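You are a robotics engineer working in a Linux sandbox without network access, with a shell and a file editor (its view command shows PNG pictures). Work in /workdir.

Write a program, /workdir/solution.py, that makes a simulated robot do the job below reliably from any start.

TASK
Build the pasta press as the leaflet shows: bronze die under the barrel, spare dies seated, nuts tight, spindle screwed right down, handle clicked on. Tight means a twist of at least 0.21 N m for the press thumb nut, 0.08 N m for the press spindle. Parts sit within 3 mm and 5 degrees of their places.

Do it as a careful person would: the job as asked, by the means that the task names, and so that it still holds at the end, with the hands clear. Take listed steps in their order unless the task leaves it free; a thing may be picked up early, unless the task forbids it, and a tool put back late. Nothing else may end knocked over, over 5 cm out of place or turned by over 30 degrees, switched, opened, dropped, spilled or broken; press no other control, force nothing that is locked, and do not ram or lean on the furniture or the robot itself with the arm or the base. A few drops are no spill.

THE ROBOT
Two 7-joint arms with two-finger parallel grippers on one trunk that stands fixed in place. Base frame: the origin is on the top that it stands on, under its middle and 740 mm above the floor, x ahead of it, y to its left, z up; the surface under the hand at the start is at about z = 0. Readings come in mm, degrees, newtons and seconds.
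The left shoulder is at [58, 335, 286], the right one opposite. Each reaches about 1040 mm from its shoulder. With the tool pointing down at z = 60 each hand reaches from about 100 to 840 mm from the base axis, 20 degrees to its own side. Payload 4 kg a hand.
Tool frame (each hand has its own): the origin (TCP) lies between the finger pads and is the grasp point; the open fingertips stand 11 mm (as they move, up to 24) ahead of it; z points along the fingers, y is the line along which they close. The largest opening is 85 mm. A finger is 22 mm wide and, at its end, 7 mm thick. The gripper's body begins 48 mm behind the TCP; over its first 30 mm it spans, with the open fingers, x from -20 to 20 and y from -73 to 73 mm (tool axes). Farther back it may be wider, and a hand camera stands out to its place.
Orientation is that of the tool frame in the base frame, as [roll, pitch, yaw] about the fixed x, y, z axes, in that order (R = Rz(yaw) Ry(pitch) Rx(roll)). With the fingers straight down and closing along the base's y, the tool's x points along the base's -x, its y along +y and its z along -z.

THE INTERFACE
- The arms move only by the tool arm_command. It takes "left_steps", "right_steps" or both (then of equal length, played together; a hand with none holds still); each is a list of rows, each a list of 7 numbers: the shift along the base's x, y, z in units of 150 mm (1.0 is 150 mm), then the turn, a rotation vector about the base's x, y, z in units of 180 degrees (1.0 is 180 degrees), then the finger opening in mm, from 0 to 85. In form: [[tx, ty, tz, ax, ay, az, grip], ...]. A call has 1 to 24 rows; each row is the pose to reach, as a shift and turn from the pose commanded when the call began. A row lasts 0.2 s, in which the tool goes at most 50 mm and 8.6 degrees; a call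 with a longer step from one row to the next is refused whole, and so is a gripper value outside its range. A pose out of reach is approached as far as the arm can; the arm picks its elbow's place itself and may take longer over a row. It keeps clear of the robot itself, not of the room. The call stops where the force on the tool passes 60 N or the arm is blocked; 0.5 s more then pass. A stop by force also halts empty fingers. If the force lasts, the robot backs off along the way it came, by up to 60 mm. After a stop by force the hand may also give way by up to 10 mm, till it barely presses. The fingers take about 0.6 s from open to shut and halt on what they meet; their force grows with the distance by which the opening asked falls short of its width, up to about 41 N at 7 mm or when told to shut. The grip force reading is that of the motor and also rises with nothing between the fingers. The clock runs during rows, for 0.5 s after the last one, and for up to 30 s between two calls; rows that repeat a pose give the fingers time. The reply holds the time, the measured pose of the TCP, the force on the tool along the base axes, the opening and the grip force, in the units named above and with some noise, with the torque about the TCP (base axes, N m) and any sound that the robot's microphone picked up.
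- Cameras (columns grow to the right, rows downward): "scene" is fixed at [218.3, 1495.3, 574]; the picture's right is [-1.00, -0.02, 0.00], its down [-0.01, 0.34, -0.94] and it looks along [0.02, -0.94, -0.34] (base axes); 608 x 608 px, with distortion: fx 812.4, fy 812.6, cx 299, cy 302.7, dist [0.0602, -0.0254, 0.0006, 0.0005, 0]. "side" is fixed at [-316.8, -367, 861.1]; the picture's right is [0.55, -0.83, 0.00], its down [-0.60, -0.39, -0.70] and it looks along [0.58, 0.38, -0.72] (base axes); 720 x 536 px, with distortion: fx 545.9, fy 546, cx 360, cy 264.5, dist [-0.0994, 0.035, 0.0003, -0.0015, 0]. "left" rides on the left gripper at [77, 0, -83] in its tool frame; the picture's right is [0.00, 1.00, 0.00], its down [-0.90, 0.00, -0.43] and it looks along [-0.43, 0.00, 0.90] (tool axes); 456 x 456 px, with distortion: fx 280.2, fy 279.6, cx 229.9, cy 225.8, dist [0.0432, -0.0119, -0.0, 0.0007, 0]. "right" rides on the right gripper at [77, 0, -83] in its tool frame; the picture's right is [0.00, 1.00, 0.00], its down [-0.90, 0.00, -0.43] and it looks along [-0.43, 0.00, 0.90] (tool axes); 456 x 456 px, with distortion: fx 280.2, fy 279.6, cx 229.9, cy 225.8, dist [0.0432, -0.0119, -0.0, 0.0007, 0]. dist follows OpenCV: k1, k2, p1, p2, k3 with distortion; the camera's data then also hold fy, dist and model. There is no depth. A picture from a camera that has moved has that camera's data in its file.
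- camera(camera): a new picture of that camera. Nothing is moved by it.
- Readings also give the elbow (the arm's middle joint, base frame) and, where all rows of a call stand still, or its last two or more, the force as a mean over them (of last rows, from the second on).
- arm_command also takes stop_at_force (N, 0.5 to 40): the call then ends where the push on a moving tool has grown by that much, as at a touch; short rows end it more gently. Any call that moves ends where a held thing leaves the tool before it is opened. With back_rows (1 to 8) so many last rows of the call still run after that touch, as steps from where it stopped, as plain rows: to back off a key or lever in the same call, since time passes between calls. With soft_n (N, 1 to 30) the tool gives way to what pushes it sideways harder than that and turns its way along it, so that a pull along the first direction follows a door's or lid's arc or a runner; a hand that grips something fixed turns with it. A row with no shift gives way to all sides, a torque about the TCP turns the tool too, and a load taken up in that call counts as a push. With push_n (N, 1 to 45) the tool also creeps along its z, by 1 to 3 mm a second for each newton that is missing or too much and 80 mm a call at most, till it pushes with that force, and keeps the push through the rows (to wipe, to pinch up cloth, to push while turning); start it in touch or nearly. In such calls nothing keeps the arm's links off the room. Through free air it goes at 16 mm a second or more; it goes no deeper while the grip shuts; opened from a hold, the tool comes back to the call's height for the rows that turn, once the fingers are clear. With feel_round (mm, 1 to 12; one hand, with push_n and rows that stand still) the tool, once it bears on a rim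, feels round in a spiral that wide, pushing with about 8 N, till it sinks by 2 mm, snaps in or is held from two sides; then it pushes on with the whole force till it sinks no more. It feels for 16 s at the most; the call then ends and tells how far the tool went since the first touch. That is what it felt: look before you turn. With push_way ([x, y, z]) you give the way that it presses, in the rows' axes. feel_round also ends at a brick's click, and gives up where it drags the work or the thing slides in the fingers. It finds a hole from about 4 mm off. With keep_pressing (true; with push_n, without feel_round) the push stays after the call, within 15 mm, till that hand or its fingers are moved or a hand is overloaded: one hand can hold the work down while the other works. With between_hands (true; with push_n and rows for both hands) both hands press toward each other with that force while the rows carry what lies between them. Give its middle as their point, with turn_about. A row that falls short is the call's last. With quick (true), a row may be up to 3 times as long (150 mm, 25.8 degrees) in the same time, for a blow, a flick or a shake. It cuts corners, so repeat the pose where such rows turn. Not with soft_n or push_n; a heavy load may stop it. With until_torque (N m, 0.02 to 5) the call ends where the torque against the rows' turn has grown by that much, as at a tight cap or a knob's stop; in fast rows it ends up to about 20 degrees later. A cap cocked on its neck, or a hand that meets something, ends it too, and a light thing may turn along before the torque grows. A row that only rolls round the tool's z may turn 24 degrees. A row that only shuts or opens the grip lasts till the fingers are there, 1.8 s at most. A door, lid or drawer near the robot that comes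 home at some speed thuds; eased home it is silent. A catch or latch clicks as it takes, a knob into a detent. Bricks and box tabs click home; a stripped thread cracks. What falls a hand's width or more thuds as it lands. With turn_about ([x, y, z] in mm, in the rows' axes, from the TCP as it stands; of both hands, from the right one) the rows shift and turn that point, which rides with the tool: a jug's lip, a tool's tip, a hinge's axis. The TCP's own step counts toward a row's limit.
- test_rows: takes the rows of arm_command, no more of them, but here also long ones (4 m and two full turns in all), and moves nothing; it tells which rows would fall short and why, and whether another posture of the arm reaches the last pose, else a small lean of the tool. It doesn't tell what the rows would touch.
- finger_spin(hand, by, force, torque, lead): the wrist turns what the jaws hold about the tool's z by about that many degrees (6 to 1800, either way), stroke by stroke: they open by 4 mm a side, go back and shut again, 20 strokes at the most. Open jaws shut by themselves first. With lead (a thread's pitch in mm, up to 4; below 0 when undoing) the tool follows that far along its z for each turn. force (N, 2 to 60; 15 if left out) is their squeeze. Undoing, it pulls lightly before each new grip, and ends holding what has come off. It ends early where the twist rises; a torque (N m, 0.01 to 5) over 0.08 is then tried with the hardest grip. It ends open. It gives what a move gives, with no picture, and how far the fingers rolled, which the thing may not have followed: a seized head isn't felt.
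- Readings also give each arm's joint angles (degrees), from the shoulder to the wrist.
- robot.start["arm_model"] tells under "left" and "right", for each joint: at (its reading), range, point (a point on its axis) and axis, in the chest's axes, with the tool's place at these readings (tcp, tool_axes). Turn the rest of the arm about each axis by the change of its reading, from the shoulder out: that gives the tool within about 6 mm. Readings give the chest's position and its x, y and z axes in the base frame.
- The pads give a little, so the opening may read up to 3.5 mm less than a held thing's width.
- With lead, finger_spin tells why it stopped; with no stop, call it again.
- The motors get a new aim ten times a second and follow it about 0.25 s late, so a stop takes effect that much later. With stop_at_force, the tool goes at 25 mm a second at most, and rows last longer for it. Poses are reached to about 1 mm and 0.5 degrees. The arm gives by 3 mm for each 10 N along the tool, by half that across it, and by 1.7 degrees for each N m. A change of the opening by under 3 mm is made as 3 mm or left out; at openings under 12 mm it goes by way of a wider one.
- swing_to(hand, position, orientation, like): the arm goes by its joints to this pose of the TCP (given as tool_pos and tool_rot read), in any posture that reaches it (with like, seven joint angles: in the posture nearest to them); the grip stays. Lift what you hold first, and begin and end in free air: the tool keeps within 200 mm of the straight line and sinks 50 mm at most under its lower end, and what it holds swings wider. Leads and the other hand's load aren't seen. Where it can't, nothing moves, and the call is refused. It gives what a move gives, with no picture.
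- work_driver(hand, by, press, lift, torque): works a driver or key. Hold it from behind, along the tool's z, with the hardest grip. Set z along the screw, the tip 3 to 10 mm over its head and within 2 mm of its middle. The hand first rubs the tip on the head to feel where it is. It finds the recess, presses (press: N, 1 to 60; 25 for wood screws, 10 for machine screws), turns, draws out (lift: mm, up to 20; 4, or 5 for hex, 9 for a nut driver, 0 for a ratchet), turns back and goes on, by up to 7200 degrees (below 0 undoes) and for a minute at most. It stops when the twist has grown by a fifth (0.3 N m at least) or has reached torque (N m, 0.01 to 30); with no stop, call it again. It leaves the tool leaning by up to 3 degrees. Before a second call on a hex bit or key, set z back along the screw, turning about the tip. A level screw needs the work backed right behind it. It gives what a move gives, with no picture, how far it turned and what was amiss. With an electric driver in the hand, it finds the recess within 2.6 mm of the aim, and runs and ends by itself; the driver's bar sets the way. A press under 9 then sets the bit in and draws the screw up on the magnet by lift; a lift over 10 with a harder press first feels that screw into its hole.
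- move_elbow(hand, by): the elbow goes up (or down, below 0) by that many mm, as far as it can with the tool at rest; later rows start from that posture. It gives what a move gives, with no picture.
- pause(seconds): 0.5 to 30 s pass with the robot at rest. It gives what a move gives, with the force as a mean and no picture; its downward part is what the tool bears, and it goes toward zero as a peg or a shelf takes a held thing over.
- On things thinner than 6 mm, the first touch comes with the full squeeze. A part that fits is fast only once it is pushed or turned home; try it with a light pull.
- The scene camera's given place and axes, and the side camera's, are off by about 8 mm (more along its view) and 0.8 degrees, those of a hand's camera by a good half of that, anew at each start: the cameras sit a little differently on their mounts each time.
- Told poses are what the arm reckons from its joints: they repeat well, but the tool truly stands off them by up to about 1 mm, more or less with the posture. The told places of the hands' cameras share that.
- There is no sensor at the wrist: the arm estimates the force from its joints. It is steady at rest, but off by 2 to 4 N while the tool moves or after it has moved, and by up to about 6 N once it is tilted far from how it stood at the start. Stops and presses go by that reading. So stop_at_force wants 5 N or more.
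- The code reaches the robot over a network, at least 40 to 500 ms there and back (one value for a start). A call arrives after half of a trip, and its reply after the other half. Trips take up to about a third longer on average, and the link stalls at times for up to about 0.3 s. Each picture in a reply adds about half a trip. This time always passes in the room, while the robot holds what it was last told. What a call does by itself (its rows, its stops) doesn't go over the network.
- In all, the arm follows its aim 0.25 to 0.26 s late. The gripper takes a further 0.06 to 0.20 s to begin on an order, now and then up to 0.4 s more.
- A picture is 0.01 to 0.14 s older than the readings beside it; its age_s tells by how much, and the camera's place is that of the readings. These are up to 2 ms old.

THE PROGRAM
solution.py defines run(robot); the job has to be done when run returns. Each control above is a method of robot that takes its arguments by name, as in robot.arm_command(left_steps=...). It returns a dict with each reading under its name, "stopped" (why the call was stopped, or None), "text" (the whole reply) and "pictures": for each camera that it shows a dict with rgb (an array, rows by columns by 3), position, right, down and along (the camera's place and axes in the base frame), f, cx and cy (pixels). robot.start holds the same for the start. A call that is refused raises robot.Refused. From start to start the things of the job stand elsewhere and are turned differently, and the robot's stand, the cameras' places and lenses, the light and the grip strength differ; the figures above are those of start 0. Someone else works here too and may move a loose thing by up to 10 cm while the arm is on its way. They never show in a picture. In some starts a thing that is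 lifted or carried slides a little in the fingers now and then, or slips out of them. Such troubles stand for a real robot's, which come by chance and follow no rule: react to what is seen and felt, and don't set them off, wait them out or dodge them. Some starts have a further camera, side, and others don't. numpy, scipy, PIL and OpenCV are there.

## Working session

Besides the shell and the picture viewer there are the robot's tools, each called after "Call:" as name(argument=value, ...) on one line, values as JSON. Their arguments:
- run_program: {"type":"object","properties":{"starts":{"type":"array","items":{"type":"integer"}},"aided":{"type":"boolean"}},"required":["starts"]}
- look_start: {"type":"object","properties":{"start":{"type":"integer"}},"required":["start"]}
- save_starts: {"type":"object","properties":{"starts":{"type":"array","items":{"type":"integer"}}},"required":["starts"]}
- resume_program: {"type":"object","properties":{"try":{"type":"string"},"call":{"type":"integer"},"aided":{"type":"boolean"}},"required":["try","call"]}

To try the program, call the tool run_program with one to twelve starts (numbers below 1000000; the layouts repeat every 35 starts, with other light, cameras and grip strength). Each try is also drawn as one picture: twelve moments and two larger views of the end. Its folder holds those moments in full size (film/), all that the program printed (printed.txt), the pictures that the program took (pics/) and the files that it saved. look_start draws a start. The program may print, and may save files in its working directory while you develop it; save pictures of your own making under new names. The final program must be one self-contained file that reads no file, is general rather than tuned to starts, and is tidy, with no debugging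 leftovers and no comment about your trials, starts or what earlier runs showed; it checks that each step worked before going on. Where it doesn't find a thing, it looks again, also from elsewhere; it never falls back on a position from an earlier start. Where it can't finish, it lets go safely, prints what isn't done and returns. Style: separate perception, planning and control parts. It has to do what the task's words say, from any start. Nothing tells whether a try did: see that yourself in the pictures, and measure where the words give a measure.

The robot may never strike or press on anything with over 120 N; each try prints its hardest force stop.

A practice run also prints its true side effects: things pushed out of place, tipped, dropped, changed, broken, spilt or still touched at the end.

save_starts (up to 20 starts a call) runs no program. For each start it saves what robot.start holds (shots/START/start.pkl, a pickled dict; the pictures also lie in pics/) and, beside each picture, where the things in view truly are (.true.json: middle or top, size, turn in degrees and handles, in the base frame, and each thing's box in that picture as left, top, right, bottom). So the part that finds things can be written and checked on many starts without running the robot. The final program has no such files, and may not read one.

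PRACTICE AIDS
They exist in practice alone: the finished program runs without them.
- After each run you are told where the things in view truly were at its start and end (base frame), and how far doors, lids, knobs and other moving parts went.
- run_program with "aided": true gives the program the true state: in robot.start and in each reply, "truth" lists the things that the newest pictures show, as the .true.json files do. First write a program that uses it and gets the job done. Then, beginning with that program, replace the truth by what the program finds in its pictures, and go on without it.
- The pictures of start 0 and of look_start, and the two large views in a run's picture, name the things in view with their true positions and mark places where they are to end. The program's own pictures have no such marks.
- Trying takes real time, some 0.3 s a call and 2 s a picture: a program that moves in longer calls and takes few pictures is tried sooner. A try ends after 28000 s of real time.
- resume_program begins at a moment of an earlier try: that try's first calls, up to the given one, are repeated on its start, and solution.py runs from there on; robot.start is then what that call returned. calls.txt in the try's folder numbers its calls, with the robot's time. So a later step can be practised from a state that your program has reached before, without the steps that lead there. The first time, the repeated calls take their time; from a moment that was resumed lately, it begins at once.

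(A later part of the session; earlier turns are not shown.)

```bash
cd /workdir && cat src/80_builder.py src/90_run.py
```

```text
# ======================================================================================
# Control: building the press
# ======================================================================================

def descent(total, *marks, pace=5.0):
    """Depths for the rows of a way down; they are short around the marks."""
    depths = [0.0]
    while len(depths) < 2 or depths[-1] < total - 1e-6:
        near = min([abs(mark - depths[-1] - 1.5) for mark in marks] + [99])
        depths.append(min(total, depths[-1] + np.clip((near - 3) / 2, 1, pace)))
    return depths[1:]


class Carrier:
    """Takes parts from the table and puts them on the press."""

    def __init__(self, crew):
        self.crew, self.scene = crew, crew.scene

    def plan(self, kind, grips, onward):
        """The best arm, loose part, grip and reach to take a part from which `onward` has a reach."""
        best = None
        for arm, part in itertools.product(self.crew.arms, self.scene.loose(kind)):
            reacher = self.crew.reacher(arm, part)
            for grip in sorted(grips, key=lambda grip: grip.cost):
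                bonus = (arm in self.crew.working) * 1.5 - grip.cost
                if best and best[0] > 34 + bonus:
                    break
                pick = reacher.to_part(grip, part.pose)
                place = pick and onward(reacher, grip, part)
                if place and (not best or pick.merit + place.merit + bonus > best[0]):
                    best = pick.merit + place.merit + bonus, arm, part, grip, pick
        if best: print("  plan", best[1].name, round(best[0], 1), "cost", round(best[3].cost, 1), np.round(best[4].posture))  # dev
        return best and best[1:]

    def to_place(self, step):
        return lambda reacher, grip, _: reacher.to_place(grip, step, self.scene.one("base"))

    def to_other_hand(self, reacher, grip, part):
        """If the other hand can take a part over from a grip, the reach that would put it back."""
        return counter_grips(part.kind, inverse(grip.pose), grip.width) and reacher.to_part(grip, part.pose)

    def to_free_spot(self, reacher, grip, part, above=0.0):
        spots = free_spots(self.scene, part, reacher.kinematics.shoulder)
        return next(filter(None, (reacher.to_part(grip, raised(spot, above)) for spot in spots)), None)

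    def come_over(self, arm, part, grip, reach):
        """Bring the hand over a loose part; returns the tool's pose at it, by a last look."""
        arm.grasp = grip
        arm.grip(grip.opening)
        self.crew.hover(arm, reach)
        expected = part.pose
        view = self.crew.look(arm)
        if not self.scene.confirm(part, [view]):
            DEV.draw(view, [part])  # dev
            self.scene.parts.remove(part)
            raise Trouble(f"the {part.kind} is not where it was")
        DEV.draw(view, [part])  # dev
        tool = part.pose @ inverse(expected) @ reach.tool
        arm.move(raised(tool, PICK_RISE))
        return tool

    def pick(self, arm, part, grip, reach):
        arm.source = reach, part.pose
        tool = self.come_over(arm, part, grip, reach)
        if arm.lower(descent(PICK_RISE - 8)):
            raise Trouble(f"the hand met something over the {part.kind}")
        arm.settle(raised(tool, 6))
        if arm.lower(descent(6, 6)):
            raise Trouble(f"the hand met something beside the {part.kind}")
        arm.grip(0)
        if not arm.holding:
            print("    gap", arm.gap)  # dev
            raise Trouble(f"the fingers missed the {part.kind}")
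        view = self.crew.look(arm)
        offset = (inverse(arm.pose) @ tool)[:3, 3] * [1, 0, 1]
        part.pose = arm.pose @ shift(*offset) @ inverse(grip.pose)
        arm.hold = Hold(part, arm.pose, view, self.scene.parts)
        DEV.draw(view, [part])  # dev
        self.crew.withdraw(arm)

    def release(self, arm):
        arm.hold = None
        arm.grip(arm.grasp.opening)

    def set_on_table(self, arm):
        """Lower the held part onto a free spot of the table; False if there is none.

        Where it bears too early, something is in the way, unless a second spot feels just the same.
        """
        part, grip, spare, levels = arm.part, arm.grasp.holding(arm.hold.pose), 5.0, []
        while reach := self.to_free_spot(self.crew.reacher(arm, part), grip, part, spare):
            self.crew.hover(arm, reach)
            arm.lower(descent(PICK_RISE + spare + OVERTRAVEL, PICK_RISE + spare))
            level = arm.pose[2, 3] - reach.tool[2, 3]
            if level < spare or any(abs(level - other) < 3 for other in levels):
                part.pose, part.rest = raised(reach.tool @ arm.hold.pose, -spare), laid_rest(part.kind)
                return True
            levels.append(level)
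            self.crew.withdraw(arm)
            self.scene.unknown.append(Body(part.shape, reach.tool @ arm.hold.pose))
        return False

    def put_down(self, arm):
        """Leave the held part on a free spot of the table, or else put it back where it was."""
        if not self.set_on_table(arm):
            if not arm.source:
                raise Trouble(f"there is no free spot for the {arm.part.kind}")
            reach, arm.part.pose = arm.source
            self.crew.hover(arm, reach)
            arm.lower(descent(PICK_RISE + OVERTRAVEL, PICK_RISE))
        self.release(arm)
        self.crew.withdraw(arm)

    def let_go(self, arm):
        """Lower the held part straight down till it meets something, and leave it there."""
        height = max(Body(arm.part.shape, arm.pose @ arm.hold.pose).points[:, 2].min(), 0)
        arm.reach = Reach(raised(arm.aim, -1), raised(arm.aim, max(PICK_RISE - height, 0)), arm.joints)
        arm.lower(descent(height + OVERTRAVEL, height))
        self.release(arm)
        self.crew.withdraw(arm)

    def look_at_hold(self, arm):
        view = self.crew.look(arm)
        if not arm.hold.follow(arm.pose, view, self.scene.parts):
            DEV.draw(view, [arm.part])  # dev
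            raise Trouble(f"the {arm.part.kind} can't be made out between the fingers")
        return view

    def hand_over(self, giver):
        """Let the other hand take the held part, the right way up; returns that hand's arm."""
        crew, taker, hold = self.crew, self.crew.other(giver), giver.hold
        counters = counter_grips(hold.part.kind, hold.pose, giver.gap)
        poses = meeting_poses(crew.router(giver), crew.router(taker), [tool for _, tool in counters])
        if not (poses and crew.travel(giver, poses, room=MARGIN)):
            raise Trouble(f"the hands can't meet with the {hold.part.kind}")
        self.look_at_hold(giver)
        for grip, tool in counter_grips(hold.part.kind, hold.pose, giver.gap):
            reach = crew.reacher(taker, hold.part).along_tool(giver.pose @ tool)
            if reach:
                break
        else:
            raise Trouble(f"the other hand can't get at the {hold.part.kind}")
        print("    meet", giver.pose[:3, 3].round(), giver.joints.round(), reach.posture.round())  # dev
        taker.grasp = grip
        taker.grip(grip.opening)
        crew.hover(taker, reach)
        taker.settle(moved(reach.tool, 35 * reach.back))
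        crew.look(taker)  # dev
        met = taker.lower(descent(35, pace=3), reach.back)
        print("    taker", met, np.round((inverse(reach.tool) @ taker.pose)[:3, 3], 1))  # dev
        if met:
            raise Trouble(f"the other hand met something beside the {hold.part.kind}")
        taker.grip(0)
        if not taker.holding:
            raise Trouble(f"the other hand missed the {hold.part.kind}")
        hold.pose, taker.hold, taker.reach = inverse(taker.pose) @ hold.part.pose, hold, None
        taker.source = None
        giver.reach = Reach(giver.aim, giver.aim @ shift(z=-PICK_RISE), giver.joints)
        self.release(giver)
        crew.withdraw(giver)
        crew.look(taker)  # dev
        return taker

    def draw_out(self, kind):
        """Draw a part out of a tight spot, with the fingertips on its top."""
        arms = sorted(self.crew.arms, key=lambda arm: arm not in self.crew.working)
        for part, arm in itertools.product(self.scene.loose(kind), arms):
            reacher = self.crew.reacher(arm, part)
            spots = free_spots(self.scene, part, arm.kinematics.shoulder)
            reach = spots and reacher.to_top(part)
            offset = reacher.way_out(part, reach, spots[0][:3, 3]) if reach else None
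            if offset is not None:
                print("    draw", arm.name, offset.round())  # dev
                tool = self.come_over(arm, part, SHUT, reach)
                arm.lower(descent(PICK_RISE + tool[2, 3] - fingertip(0) - 4, PICK_RISE))
                arm.push(10, rows=4)
                arm.move(moved(arm.aim, offset), step=3, push_n=10, push_way=[0, 0, -1])
                part.pose = moved(part.pose, offset)
                return self.crew.withdraw(arm)
        return None

    def make_takeable(self, kind):
        """Shift, stand up or turn over a part that can't be taken to its place as it lies."""
        if plan := self.plan(kind, GRIPS[kind] + SHIFTING_GRIPS[kind], self.to_free_spot):
            self.pick(*plan)
            self.put_down(plan[0])
        elif plan := self.plan(kind, TURNING_GRIPS[kind], self.to_other_hand):
            self.pick(*plan)
            self.put_down(self.hand_over(plan[0]))
        else:
            self.draw_out(kind)
            raise Trouble(f"no hand could take the {kind} as it lay")

    def fetch(self, step):
        """Take the part for a step; returns the arm that holds it."""
        for _ in range(4):
            if plan := self.plan(step.kind, GRIPS[step.kind], self.to_place(step)):
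                self.pick(*plan)
                return plan[0]
            if not self.crew.make_room(self.scene.loose(step.kind) + self.scene.all("base")):
                self.make_takeable(step.kind)
        raise Trouble(f"no hand can take the {step.kind} to its place")

    def hover(self, arm, step):
        """Hold the part over its place; returns the reach, and a view from there."""
        scene, part = self.scene, arm.part
        for _ in range(3):
            reach = self.crew.reacher(arm, part).to_place(arm.grasp, step, scene.one("base"))
            if not reach:
                raise Trouble(f"the {part.kind} can't be taken to its place")
            self.crew.hover(arm, reach)
            view = self.look_at_hold(arm)
            if alike(arm.hold.pose, inverse(arm.grasp.pose), 6, 4):
                return reach, view
            DEV.draw(view, [part])  # dev
            arm.grasp = arm.grasp.holding(arm.hold.pose)
            self.crew.withdraw(arm)
        raise Trouble(f"the {part.kind} keeps sliding in the fingers")

    def approach(self, arm, step):
        """Bring the held part just over its entry; returns its place."""
        scene, base = self.scene, self.scene.one("base")
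        reach, view = self.hover(arm, step)
        twin = inverse(raised(base.pose @ step.place, step.slide)) @ reach.tool @ inverse(arm.grasp.pose)
        if scene.follow_press([view]) is False:
            DEV.draw(view, scene.press + [arm.part])  # dev
            raise Trouble("the press is not where it was")
        place = base.pose @ step.place @ twin
        if step.mate != "base":
            mate = scene.one(step.mate)
            scene.follow_fitted(mate, [view])
            place[:2, 3] = mate.pose[:2, 3]
        DEV.draw(view, scene.press + [arm.part])  # dev
        over = raised(place @ inverse(arm.hold.pose), step.entry + 4)
        arm.move(raised(over, SLIDE), step=15)
        if arm.lower(descent(SLIDE)):
            over[2, 3] = arm.pose[2, 3] + 4
        arm.settle(over)
        return place

    def insert(self, arm, step, tool):
        """Lower the held part, feeling round where it bears; whether it got to where it belongs."""
        goal, last = tool[2, 3] + step.slide + step.proud, np.inf
        while True:
            above = arm.pose[2, 3] - goal
            entry = arm.pose[2, 3] - tool[2, 3] - step.entry
            met = arm.lower(descent(above + OVERTRAVEL * (step.slide == 0), entry, above))
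            above = arm.pose[2, 3] - goal
            print("    insert", met, "above", round(above, 1), np.round(arm.pose[:2, 3] - tool[:2, 3], 1), arm.reading("ft_force"))  # dev
            if above < 2.2:
                return met or step.slide > 0
            if above > last - 1.0:
                return above < min(5, (step.entry - step.proud) / 2)
            last = above
            arm.push(10, rows=2, feel_round=4)
            print("    feel", round(arm.pose[2, 3] - goal, 1), np.round(arm.pose[:2, 3] - tool[:2, 3], 1))  # dev

    def place(self, arm, step):
        scene, part = self.scene, arm.part
        for _ in range(2):
            place = self.approach(arm, step)
            if self.insert(arm, step, place @ inverse(arm.hold.pose)):
                break
            self.crew.look(arm)  # dev
            self.crew.withdraw(arm)
        else:
            raise Trouble(f"the {step.kind} doesn't go in")
        self.release(arm)
        part.pose, part.step = raised(place, step.proud), step
        arm.move(raised(arm.aim, min(55, arm.reach.top[2, 3] - arm.aim[2, 3])), step=15)
        view = self.crew.look(arm)
        scene.follow_press([view])
        scene.follow_fitted(part, [view])
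        DEV.draw(view, scene.press)  # dev
        self.crew.withdraw(arm)
        share = presence(part, [view], scene.parts)
        if share is not None and share < 0.08:
            scene.parts.remove(part)
            raise Trouble(f"the {step.kind} is not seen in its place")


STROKES = (170, 120, 80, 50)
FEELER = 16.0       # the opening at which the fingertips bear on a part's top beside its pin or rod


class Fastener:
    """Screws or pushes home the parts that stand proud of their places."""

    def __init__(self, crew):
        self.crew, self.scene = crew, crew.scene

    def hover(self, part, grip, strokes):
        """Bring a hand over a part; returns its arm, the stroke, and the tool's pose at home."""
        crew, base = self.crew, self.scene.one("base")
        for stroke in strokes:
            reaches = {arm: crew.reacher(arm, part).to_place(grip, part.step, base, stroke)
                       for arm in crew.arms}
            able = [arm for arm in crew.arms if reaches[arm]]
            if able:
                break
        else:
            raise Trouble(f"no hand has room to fasten the {part.kind}")
        arm = max(able, key=lambda arm: reaches[arm].merit + 3 * (arm in crew.working))
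        print("  fasten", arm.name, stroke, round(reaches[arm].merit, 1), np.round(reaches[arm].posture))  # dev
        arm.grasp = grip
        arm.grip(max(grip.opening, 50))
        crew.hover(arm, reaches[arm])
        view = crew.look(arm)
        if self.scene.follow_press([view]) is False:
            raise Trouble("the press is not where it was")
        self.scene.follow_fitted(part, [view])
        DEV.draw(view, self.scene.press)  # dev
        arm.grip(grip.opening)
        tool = reaches[arm].tool.copy()
        tool[:2, 3] = part.pose[:2, 3]
        return arm, stroke, tool

    def feel(self, arm, part, tool, opening):
        """Set the fingertips on a part's top; returns how far it stands above its place."""
        place = (self.scene.one("base").pose @ part.step.place)[2, 3]
        level = place + part.step.fastening.top + fingertip(opening)
        above = part.step.proud + 5
        arm.move(raised(arm.aim, level + above - arm.aim[2, 3]), step=15)
        arm.grip(opening)
        arm.settle(raised(tool, level + above - tool[2, 3]), within=0.6)
        if not arm.lower(descent(above + OVERTRAVEL, above - part.pose[2, 3] + place, pace=2)):
            raise Trouble(f"the {part.kind} is not felt in its place")
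        height = arm.pose[2, 3] - level
        print("    feel top", round(height, 1))  # dev
        part.pose = raised(part.pose, place + height - part.pose[2, 3])
        return height

    def run_down(self, arm, tool, height, stroke, fastening):
        """Screw stroke by stroke; whether the torque was reached."""
        rolled = 0.0
        for _ in range(int((height / fastening.pitch + 1.5) * 360 / stroke) + 1):
            arm.roll(-rolled)
            arm.settle(raised(tool, max(height, 0)), within=0.8)
            rolled, tight = arm.spin(stroke, fastening)
            height -= fastening.pitch * rolled / 360
            rolled = wrap(yaw_of(tool) - yaw_of(arm.pose) - 90) + 90
            if tight:
                print("    tight at", round(height, 1), "t", self.crew.link.readings["time_s"])  # dev
                break
        arm.roll(-rolled)
        return tight

    def screw(self, part):
        grip, fastening = GRIPS[part.kind][0], part.step.fastening
        arm, stroke, tool = self.hover(part, grip, STROKES)
        height = self.feel(arm, part, tool, FEELER)
        for _ in range(3):
            arm.move(raised(arm.aim, 4))
            arm.grip(grip.opening)
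            if arm.lower(descent(arm.aim[2, 3] - tool[2, 3] - max(height, 0))):
                raise Trouble(f"the hand met something beside the {part.kind}")
            tight = self.run_down(arm, tool, height, stroke, fastening)
            height = self.feel(arm, part, tool, FEELER)
            if tight and height < 1.5:
                return self.crew.withdraw(arm)
        raise Trouble(f"the {part.kind} doesn't go home")

    def click(self, part, snaps):
        """Push a part till more than so many snaps have been heard."""
        arm, _, tool = self.hover(part, SHUT, (0,))
        self.feel(arm, part, tool, 0)
        for force in (30, 45):
            if self.crew.link.snaps <= snaps:
                arm.push(force)
                print("    push", force, self.crew.link.snaps - snaps, np.round(arm.pose[:3, 3] - tool[:3, 3], 1), arm.reading("ft_force"))  # dev
        height = self.feel(arm, part, tool, 0)
        self.crew.withdraw(arm)
        if self.crew.link.snaps <= snaps or height > 2.0:
            raise Trouble(f"the {part.kind} doesn't click on")


class Builder:
    """Works through the leaflet's steps, and sets things right where one goes wrong."""

    def __init__(self, robot):
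        self.scene = Scene()
        self.crew = Crew(robot, self.scene)
        self.scout, self.carrier, self.fastener = Scout(self.crew), Carrier(self.crew), Fastener(self.crew)
        self.done = []

    def work(self, step, snaps):
        if not self.scene.fitted(step):
            self.carrier.place(self.carrier.fetch(step), step)
        if step.fastening and step.fastening.pitch:
            self.fastener.screw(self.scene.fitted(step))
        elif step.fastening:
            self.fastener.click(self.scene.fitted(step), snaps)

    def free_hand(self, arm):
        """Put down what a hand still holds, forget what it has lost, and take it up into the clear."""
        if arm.hold and arm.holding:
            self.crew.withdraw(arm)
            self.carrier.put_down(arm)
        elif arm.grasp:
            if arm.hold:
                self.scene.parts.remove(arm.part)
            self.carrier.release(arm)
            self.crew.withdraw(arm)

    def recover(self, step):
        """Free the hands after a trouble and look at what has become of the things round them."""
        arms = sorted(self.crew.working, key=lambda arm: bool(arm.hold))
        spot = arms[-1].pose[:3, 3]
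        print("   recover", arms[-1].name, spot, arms[-1].gap, "t", self.crew.link.readings["time_s"], "call", DEV.calls)  # dev
        for arm in arms:
            self.free_hand(arm)
        self.scout.look_again(arms[-1], spot, step)

    def persist(self, step):
        print("STEP", step.kind, self.crew.link.readings["time_s"], "call", DEV.calls)  # dev
        snaps, self.scene.mistaken = self.crew.link.snaps, []
        for attempt in range(10):
            try:
                if attempt:
                    self.recover(step)
                return self.work(step, snaps)
            except Trouble as trouble:
                print(f"{step.kind}: {trouble}")
        raise Trouble(f"the {step.kind} could not be fitted")

    def build(self):
        self.scout.survey()
        for step in STEPS:
            DEV.save(self, STEPS.index(step))  # dev
            self.persist(step)
            self.done.append(step)

    def put_away(self, arm):
        try:
            self.free_hand(arm)
        except Trouble:
            if arm.hold and arm.holding:
                self.carrier.let_go(arm)
        self.crew.rest(arm)

    def finish(self):
        """Let go, take the hands clear, and tell what isn't done."""
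        for arm in sorted(self.crew.working, key=lambda arm: bool(arm.hold)):
            try:
                if arm in self.crew.working:
                    self.put_away(arm)
            except Trouble as trouble:
                print(f"The {arm.name} hand is not put away: {trouble}")
        left = [step.kind for step in STEPS if step not in self.done]
        print("Not done: " + ", ".join(left) if left else "The pasta press is built.")


def run(robot):
    builder = Builder(robot)
    try:
        builder.build()
    except Exception as error:      # whatever stops the job, the hands still have to be freed
        print(f"Stopped: {error}")
    builder.finish()
```

```bash
cd /workdir && cat src/50_planning.py src/65_crew.py
```

```text
# ======================================================================================
# Planning: arm postures, clearances and routes
# ======================================================================================

class Kinematics:
    """One arm's chain.  Postures keep joint 3 near zero, so the elbow stands upright."""

    def __init__(self, model, chest):
        self.at = np.array(model["at"], float)
        self.range = np.array(model["range"], float)
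        self.points = carry(chest, model["point"])
        self.axes = unit(np.array(model["axis"], float)) @ chest[:3, :3].T
        tool = shift(*model["tcp"])
        tool[:3, :3] = Rotation.from_matrix(np.array(model["tool_axes"]).T).as_matrix()
        self.tool = chest @ tool
        self.shoulder = self.points[1]
        self.upper = np.linalg.norm(self.points[3] - self.points[1])
        self.fore = np.linalg.norm(self.points[5] - self.points[3])
        self.wrist = carry(inverse(self.tool), self.points[5])

    def forward(self, joints):
        """Tool poses, joint points and joint axes for rows of joint angles."""
        joints = np.atleast_2d(joints)
        pose = np.tile(np.eye(4), (len(joints), 1, 1))
        points, axes = np.zeros((2, len(joints), 7, 3))
        for i, (point, axis) in enumerate(zip(self.points, self.axes)):
            points[:, i] = pose[:, :3, :3] @ point + pose[:, :3, 3]
            axes[:, i] = pose[:, :3, :3] @ axis
            angle = np.radians(joints[:, i] - self.at[i])[:, None, None]
            skew = np.cross(np.eye(3), axis)
            step = np.tile(np.eye(4), (len(joints), 1, 1))
            step[:, :3, :3] += np.sin(angle) * skew + (1 - np.cos(angle)) * (skew @ skew)
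            step[:, :3, 3] = point - step[:, :3, :3] @ point
            pose = pose @ step
        return pose @ self.tool, points, axes

    def refine(self, joints, poses, free, rounds):
        """Damped least squares on the free joints; also tells which poses were reached."""
        joints = np.array(joints, float)
        for _ in range(rounds + 1):
            tools, points, axes = self.forward(joints)
            turns = Rotation.from_matrix(poses[:, :3, :3] @ tools[:, :3, :3].transpose(0, 2, 1))
            error = np.c_[(poses[:, :3, 3] - tools[:, :3, 3]) / 1000, turns.as_rotvec()]
            slope = np.concatenate([np.cross(axes, tools[:, None, :3, 3] - points) / 1000, axes],
                                   axis=2) * np.array(free)[:, None]
            normal = slope.transpose(0, 2, 1) @ slope + 1e-5 * np.eye(6)
            step = (slope @ np.linalg.solve(normal, error[..., None]))[..., 0]
            joints += np.degrees(np.clip(step, -0.4, 0.4))
        return joints, np.linalg.norm(error * [1, 1, 1, 0.2, 0.2, 0.2], axis=1) < 1e-3

    def postures(self, poses, twist=0.0):
        """Joint angles for tool poses, with joint 3 at `twist`; NaN where out of reach."""
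        poses = np.array(poses)
        arm = poses[:, :3, :3] @ self.wrist + poses[:, :3, 3] - self.shoulder
        length = np.linalg.norm(arm, axis=1)
        bend = np.arccos(np.clip((length ** 2 - self.upper ** 2 - self.fore ** 2)
                                 / (2 * self.upper * self.fore), -0.9, 0.995))
        lead = np.arctan2(self.fore * np.sin(bend), self.upper + self.fore * np.cos(bend))
        joints = np.zeros((len(poses), 7))
        joints[:, 0] = np.degrees(np.arctan2(arm[:, 1], arm[:, 0])) * np.sign(self.axes[0, 2])
        joints[:, 1] = np.degrees(np.arccos(arm[:, 2] / length) - lead)
        joints[:, 2] = twist
        joints[:, 3] = np.degrees(bend)
        tools, _, axes = self.forward(joints)
        pitch = unit(np.cross(np.cross(axes[:, 4], axes[:, 5]), axes[:, 4]))
        frame = np.stack([np.cross(pitch, axes[:, 4]), pitch, axes[:, 4]], axis=2)
        left = frame.transpose(0, 2, 1) @ poses[:, :3, :3] @ tools[:, :3, :3].transpose(0, 2, 1) @ frame
        roll = np.degrees(np.arctan2(left[:, 1, 2], left[:, 0, 2]))
        flip = np.abs(roll) > 120
        joints[:, 4] = wrap(roll + 180 * flip)
        joints[:, 5] = np.degrees(np.arccos(np.clip(left[:, 2, 2], -1, 1))) * np.where(flip, -1, 1)
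        spin = np.degrees(np.arctan2(left[:, 2, 1], -left[:, 2, 0])) + 180 * flip
        joints[:, 6] = spin * np.sign(np.sum(axes[:, 4] * axes[:, 6], axis=1))
        joints, reached = self.refine(joints, poses, [1, 1, 0, 1, 1, 1, 1], 7)
        joints = wrap(joints)
        joints[~(reached & self.allows(joints))] = np.nan
        return joints

    def follow(self, joints, poses):
        """The postures through which the arm goes from `joints` along poses; None if it can't."""
        path = []
        for pose in poses:
            (joints,), (reached,) = self.refine([joints], pose[None], np.ones(7), 2)
            if not (reached and self.allows(joints, 0.5)):
                return None
            path.append(joints)

    def allows(self, joints, share=1.0):
        margin = share * np.array([8, 5, 8, 4, 8, 4, 8])
        margin_low = margin + share * np.array([0, 0, 0, 12, 0, 0, 0])
        return ((joints > self.range[:, 0] + margin_low) & (joints < self.range[:, 1] - margin)).all(axis=-1)

    def strain(self, joints):
        """How near postures come to the joints' ends, a straight wrist or a straight elbow."""
        spare = np.minimum(joints - self.range[:, 0], self.range[:, 1] - joints)
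        return (ramp(spare, 30, 5).sum(axis=-1) + ramp(np.abs(joints[..., 5]), 30, 5)
                + ramp(joints[..., 3], 45, 15)) * 2 + np.abs(joints[..., 4]) / 100

    def bodies(self, joints):
        """The foot, upper arm, forearm and wrist in one posture."""
        (tool,), (points,), _ = self.forward(joints)
        return [Body(FOOT, shift(*points[0, :2])), Body(UPPER_ARM, frame_along(points[1], points[3])),
                Body(FOREARM, frame_along(points[3], points[5])), Body(WRIST, tool)]

    def limbs(self, joints):
        """Tool poses, and the middles of balls that fill the upper arm, forearm and wrist."""
        tools, points, axes = self.forward(joints)
        corners = points[:, [1, 3, 5, 6]]
        balls = [corners[:, i] + share * (corners[:, i + 1] - corners[:, i])
                 for i, shares in enumerate([(0.4, 0.6, 0.8), (0.2, 0.4, 0.6, 0.8), (0, 0.3)])
                 for share in shares]
        balls += [points[:, 3] + side * axes[:, 3] for side in (-25, 25)]
        return tools, np.stack(balls, axis=1)


LIMB_RADIUS = 48.0
LIMB_ROOM = 12.0
MARGIN = 20.0           # that the hand and its load keep on their way
TWISTS = (0.0, -25.0, 25.0, -50.0, 50.0)
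WINDOW_FRAME = 12.0     # how far the window's frame stands out from the right wall


def viewpoint(camera, target, distance_, yaw, lean):
    """The tool pose from which its camera has the target in the clear part of its picture."""
    sight = carry(camera, unit(np.array([0, -0.25, 1])) * distance_)
    return tool_pose(target, yaw, lean) @ shift(*-sight)


def straight(start, end, step=12.0, angle=5.0):
    """Poses on the straight way from one pose to another, without the first."""
    count = int(max(1, np.ceil(distance(start, end) / step), np.ceil(angle_between(start, end) / angle)))
    vector, offset = turn_of(end @ inverse(start)), end[:3, 3] - start[:3, 3]
    return [moved(turned_about(start, vector * i / count, start[:3, 3]), offset * i / count)
            for i in range(1, count + 1)]


class Obstacles:
    """Everything that one arm has to keep clear of, as points and as bounding planes."""

    def __init__(self, scene, robot_points, own_foot, without=()):
        others = np.concatenate([body.points for body in scene.bodies if body not in without]
                                + [robot_points])
        self.cloud = np.concatenate([others, own_foot])
        self.tall = others[others[:, 2] > 90]
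        self.right_wall, self.far_wall = scene.right_wall, scene.far_wall

    def clearance(self, shape, pose, enough):
        """The gap between a shape and the nearest obstacle, counted up to `enough`."""
        middle = carry(pose, shape.middle)
        near = self.cloud[np.sum((self.cloud - middle) ** 2, axis=1) < (shape.radius + enough) ** 2]
        near = carry(inverse(pose), near)
        near = near[((near > shape.low - enough) & (near < shape.high + enough)).all(axis=1)]
        gap = shape.distance(near).min() if len(near) else enough
        hull = carry(pose, shape.hull)
        return min(gap, enough, hull[:, 1].min() - self.right_wall, self.far_wall - hull[:, 0].max())

    def limb_clearance(self, balls):
        balls = balls.reshape(-1, 3)
        wall = self.right_wall + WINDOW_FRAME * (balls[:, 0] < 300)
        gap = min((balls[:, 1] - wall).min(), self.far_wall - balls[:, 0].max(), balls[:, 2].min())
        return min(gap, spatial.distance.cdist(balls, self.tall).min()) - LIMB_RADIUS


class Router:
    """Finds ways for one arm, with its hand and load, among obstacles."""

    def __init__(self, kinematics, obstacles, opening, load=None):
        self.kinematics, self.obstacles = kinematics, obstacles
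        self.shapes = [(hand(opening).whole, np.eye(4))] + ([load] if load else [])

    def clearance(self, tool, enough):
        return min(self.obstacles.clearance(shape, tool @ grip, enough) for shape, grip in self.shapes)

    def height(self, tool):
        return min(carry(tool @ grip, shape.hull)[:, 2].min() for shape, grip in self.shapes)

    def stances(self, tools, room):
        """For each tool pose with so much room: its index and a posture that reaches it."""
        twists = [self.kinematics.postures(tools, twist) for twist in TWISTS]
        for index, tool in enumerate(tools):
            postures = [option[index] for option in twists if not np.isnan(option[index, 0])]
            if postures and self.clearance(tool, room) >= room:
                for posture in postures:
                    if self.obstacles.limb_clearance(self.kinematics.limbs(posture)[1]) > LIMB_ROOM:
                        yield index, posture
                        break

    def free(self, start, end):
        """Whether a swing between two postures is clear; near its ends less room will do."""
        ends = self.kinematics.forward([start, end])[0]
        count = 2 + int(max(np.abs(end - start).max() / 4, distance(*ends) / 15))
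        tools, balls = self.kinematics.limbs(np.linspace(start, end, count))
        chord = unit(ends[1, :3, 3] - ends[0, :3, 3])
        stray = np.linalg.norm(np.cross(tools[:, :3, 3] - ends[0, :3, 3], chord), axis=1)
        if stray.max() > 150 or tools[:, 2, 3].min() < ends[:, 2, 3].min() - 35:
            return False
        end_gaps = [self.obstacles.limb_clearance(balls[i]) for i in (0, -1)]
        if self.obstacles.limb_clearance(balls) < min(LIMB_ROOM, min(end_gaps)) - 5:
            return False
        end_gaps = [min(self.clearance(end, MARGIN), self.height(end)) for end in ends]
        for i in np.argsort(np.abs(np.arange(count) - count / 2)):
            need = min([MARGIN] + [gap - 1.5 + 0.15 * distance(tools[i], end)
                                   for gap, end in zip(end_gaps, ends)])
            if self.height(tools[i]) < need or self.clearance(tools[i], MARGIN) < need:
                return False
        return True

    def roomy(self, joints):
        (tool,), balls = self.kinematics.limbs(joints)
        return self.obstacles.limb_clearance(balls) > LIMB_ROOM and \
            min(self.height(tool), self.clearance(tool, MARGIN)) >= MARGIN

    def lifted(self, joints, height):
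        """The posture with the tool raised to a height, and drawn in or out if it has to be."""
        tool = self.kinematics.forward(joints)[0][0]
        if tool[2, 3] > height - 20:
            return joints
        outward = unit((tool[:3, 3] - self.kinematics.shoulder) * [1, 1, 0])
        options = self.kinematics.postures(
            [moved(tool, outward * out + Z * (height - tool[2, 3])) for out in (0, -50, 60, -110, 130)],
            joints[2])
        for option in options:
            if np.abs(option - joints).max() < 100 and \
                    self.obstacles.limb_clearance(self.kinematics.limbs(option)[1]) > LIMB_ROOM:
                return option
        return None

    def exits(self, joints):
        """Roomy postures to which the arm can swing from a tight spot, the tool kept as it points."""
        tool = self.kinematics.forward(joints)[0][0]
        poses = [moved(tool, carry(turn(Z * angle), (out, 0, up)))
                 for out, up in ((110, 60), (70, 15), (160, 120), (170, 30)) for angle in range(0, 360, 30)]
        options = [option for option in self.kinematics.postures(poses, joints[2])
                   if np.abs(option - joints).max() < 70 and self.roomy(option)]
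        options.sort(key=lambda option: -self.clearance(self.kinematics.forward(option)[0][0], 70))
        return list(itertools.islice((option for option in options if self.free(joints, option)), 2))

    def ways(self, start, goal):
        """Ways to try between two postures, the simplest first."""
        yield [start, goal]
        for height in (200, 290, 370, 450):
            a, b, c = (self.lifted(posture, height) for posture in (start, goal, (start + goal) / 2))
            for way in ([a], [b], [c], [a, b], [a, c, b]):
                if all(posture is not None for posture in way):
                    yield [start] + way + [goal]

    def detours(self, start, goal):
        ends = list(itertools.product([start] + self.exits(start), [goal] + self.exits(goal)))
        for a, b in ends[1:]:
            for way in self.ways(a, b):
                yield [start] + way + [goal]
        random = np.random.default_rng(0)
        for a, b in itertools.islice(itertools.cycle(ends), 90):
            c, d = (self.lifted(end, random.uniform(150, 450)) for end in (a, b))
            middle = (a + b) / 2 + random.normal(0, [20, 15, 0, 20, 25, 20, 50])
            if c is not None and d is not None and self.kinematics.allows(middle):
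                yield [start, a, c, middle, d, b, goal]

    def routes(self, start, goal):
        """Lists of postures to swing through from start to goal."""
        known = {}

        def clear(a, b):
            key = a.tobytes() + b.tobytes()
            if key not in known:
                known[key] = a is b or ((b is goal or self.roomy(b)) and self.free(a, b))
            return known[key]

        for way in itertools.chain(self.ways(start, goal), self.detours(start, goal)):
            if all(clear(a, b) for a, b in zip(way, way[1:])):
                yield [b for a, b in zip(way, way[1:]) if a is not b]


class Crew:
    """Both arms, and their ways through the scene.  One works while the other rests."""

    def __init__(self, robot, scene):
        self.link, self.scene = Link(robot), scene
        self.arms = self.left, self.right = Arm(self.link, "left"), Arm(self.link, "right")
        self.working = set(self.arms)

    def other(self, arm):
        return self.left if arm is self.right else self.right

    def view(self, arm, picture):
        robot = [Body(hand(arm.gap).fingers, arm.pose), TRUNK]
        return View(picture, arm.mount, robot + arm.bodies()[:2] + self.other(arm).bodies())

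    def look(self, arm):
        self.link.call("pause", seconds=0.5)
        view = self.view(arm, self.link.call("camera", camera=arm.name)["pictures"][arm.name])
        if arm.part:
            arm.part.pose = arm.pose @ arm.hold.pose
        DEV.snap(self, arm, view)  # dev
        return view

    def obstacles(self, arm, without=(), other_joints=None):
        robot = [body.points for body in (TRUNK, *self.other(arm).bodies(other_joints))]
        return Obstacles(self.scene, np.concatenate(robot), arm.bodies()[0].points, (*without, arm.part))

    def router(self, arm):
        load = (arm.part.shape, arm.hold.pose) if arm.part else None
        return Router(arm.kinematics, self.obstacles(arm), arm.gap, load)

    def engage(self, arm):
        if self.other(arm) in self.working and not self.other(arm).hold:
            self.rest(self.other(arm))
        self.working.add(arm)

    def swing(self, arm, router, posture, goal):
        """Swing to a posture; where the arm refuses a route, try another."""
        for attempt in range(4):
            way = next(itertools.islice(router.routes(arm.joints, posture), attempt, None), None)
            if not way:
                break
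            if all(arm.swing(joints) for joints in way[:-1]) and arm.swing(posture, goal):
                return True
        return False

    def reacher(self, arm, part):
        return Reacher(arm.kinematics, self.obstacles(arm, [part], self.other(arm).home), part.kind)

    def hover(self, arm, reach):
        self.engage(arm)
        if not self.swing(arm, self.router(arm), reach.posture, reach.top):
            raise Trouble(f"the {arm.name} arm finds no way")
        arm.reach = reach
        if reach.top is not reach.hover and arm.move(reach.hover, step=15)["stopped"]:
            raise Trouble(f"the {arm.name} hand was stopped")

    def withdraw(self, arm):
        """Go straight back to where the hand's reach began."""
        if arm.reach:
            back = arm.reach.back * (arm.reach.back @ (arm.reach.top - arm.aim)[:3, 3])
            stopped = arm.move(moved(arm.aim, back), step=12)["stopped"]
            if stopped:
                raise Trouble(f"the {arm.name} hand was stopped on its way back: {stopped}")
            arm.reach = None

    def travel(self, arm, goals, room):
        """Swing to the first of the tool poses that has room and a clear way, if there is one."""
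        router = self.router(arm)
        return any(self.swing(arm, router, posture, goals[index])
                   for index, posture in itertools.islice(router.stances(goals, room), 4))

    def rest(self, arm):
        """Tuck an arm in beside its own foot, as far outward as the room allows."""
        side = 1 if arm is self.left else -1
        shoulder, hanging = shift(*arm.kinematics.shoulder[:2]), tool_pose(-355 * Z, 0)
        poses = [shoulder @ planar(0, 0, 685, side * angle) @ shift(out) @ turn(-Y * lift) @ hanging
                 for lift in (arm.lift, 0) for out in (230, 300) for angle in range(60, -21, -10)]
        if not self.travel(arm, poses, room=20.0):
            raise Trouble(f"the {arm.name} arm finds no way to its rest")
        arm.home = arm.joints
        self.working.discard(arm)

    def make_room(self, parts):
        """Lift the resting hands that hang near parts; whether there were any."""
        def near(arm, part):
            return np.linalg.norm(arm.kinematics.forward(arm.home)[0][0, :2, 3] - part.middle[:2]) < 250

        arms = [arm for arm in self.arms if not arm.lift and any(near(arm, part) for part in parts)]
        for arm in arms:
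            arm.lift = 75.0
            self.rest(arm)
        return bool(arms)
```

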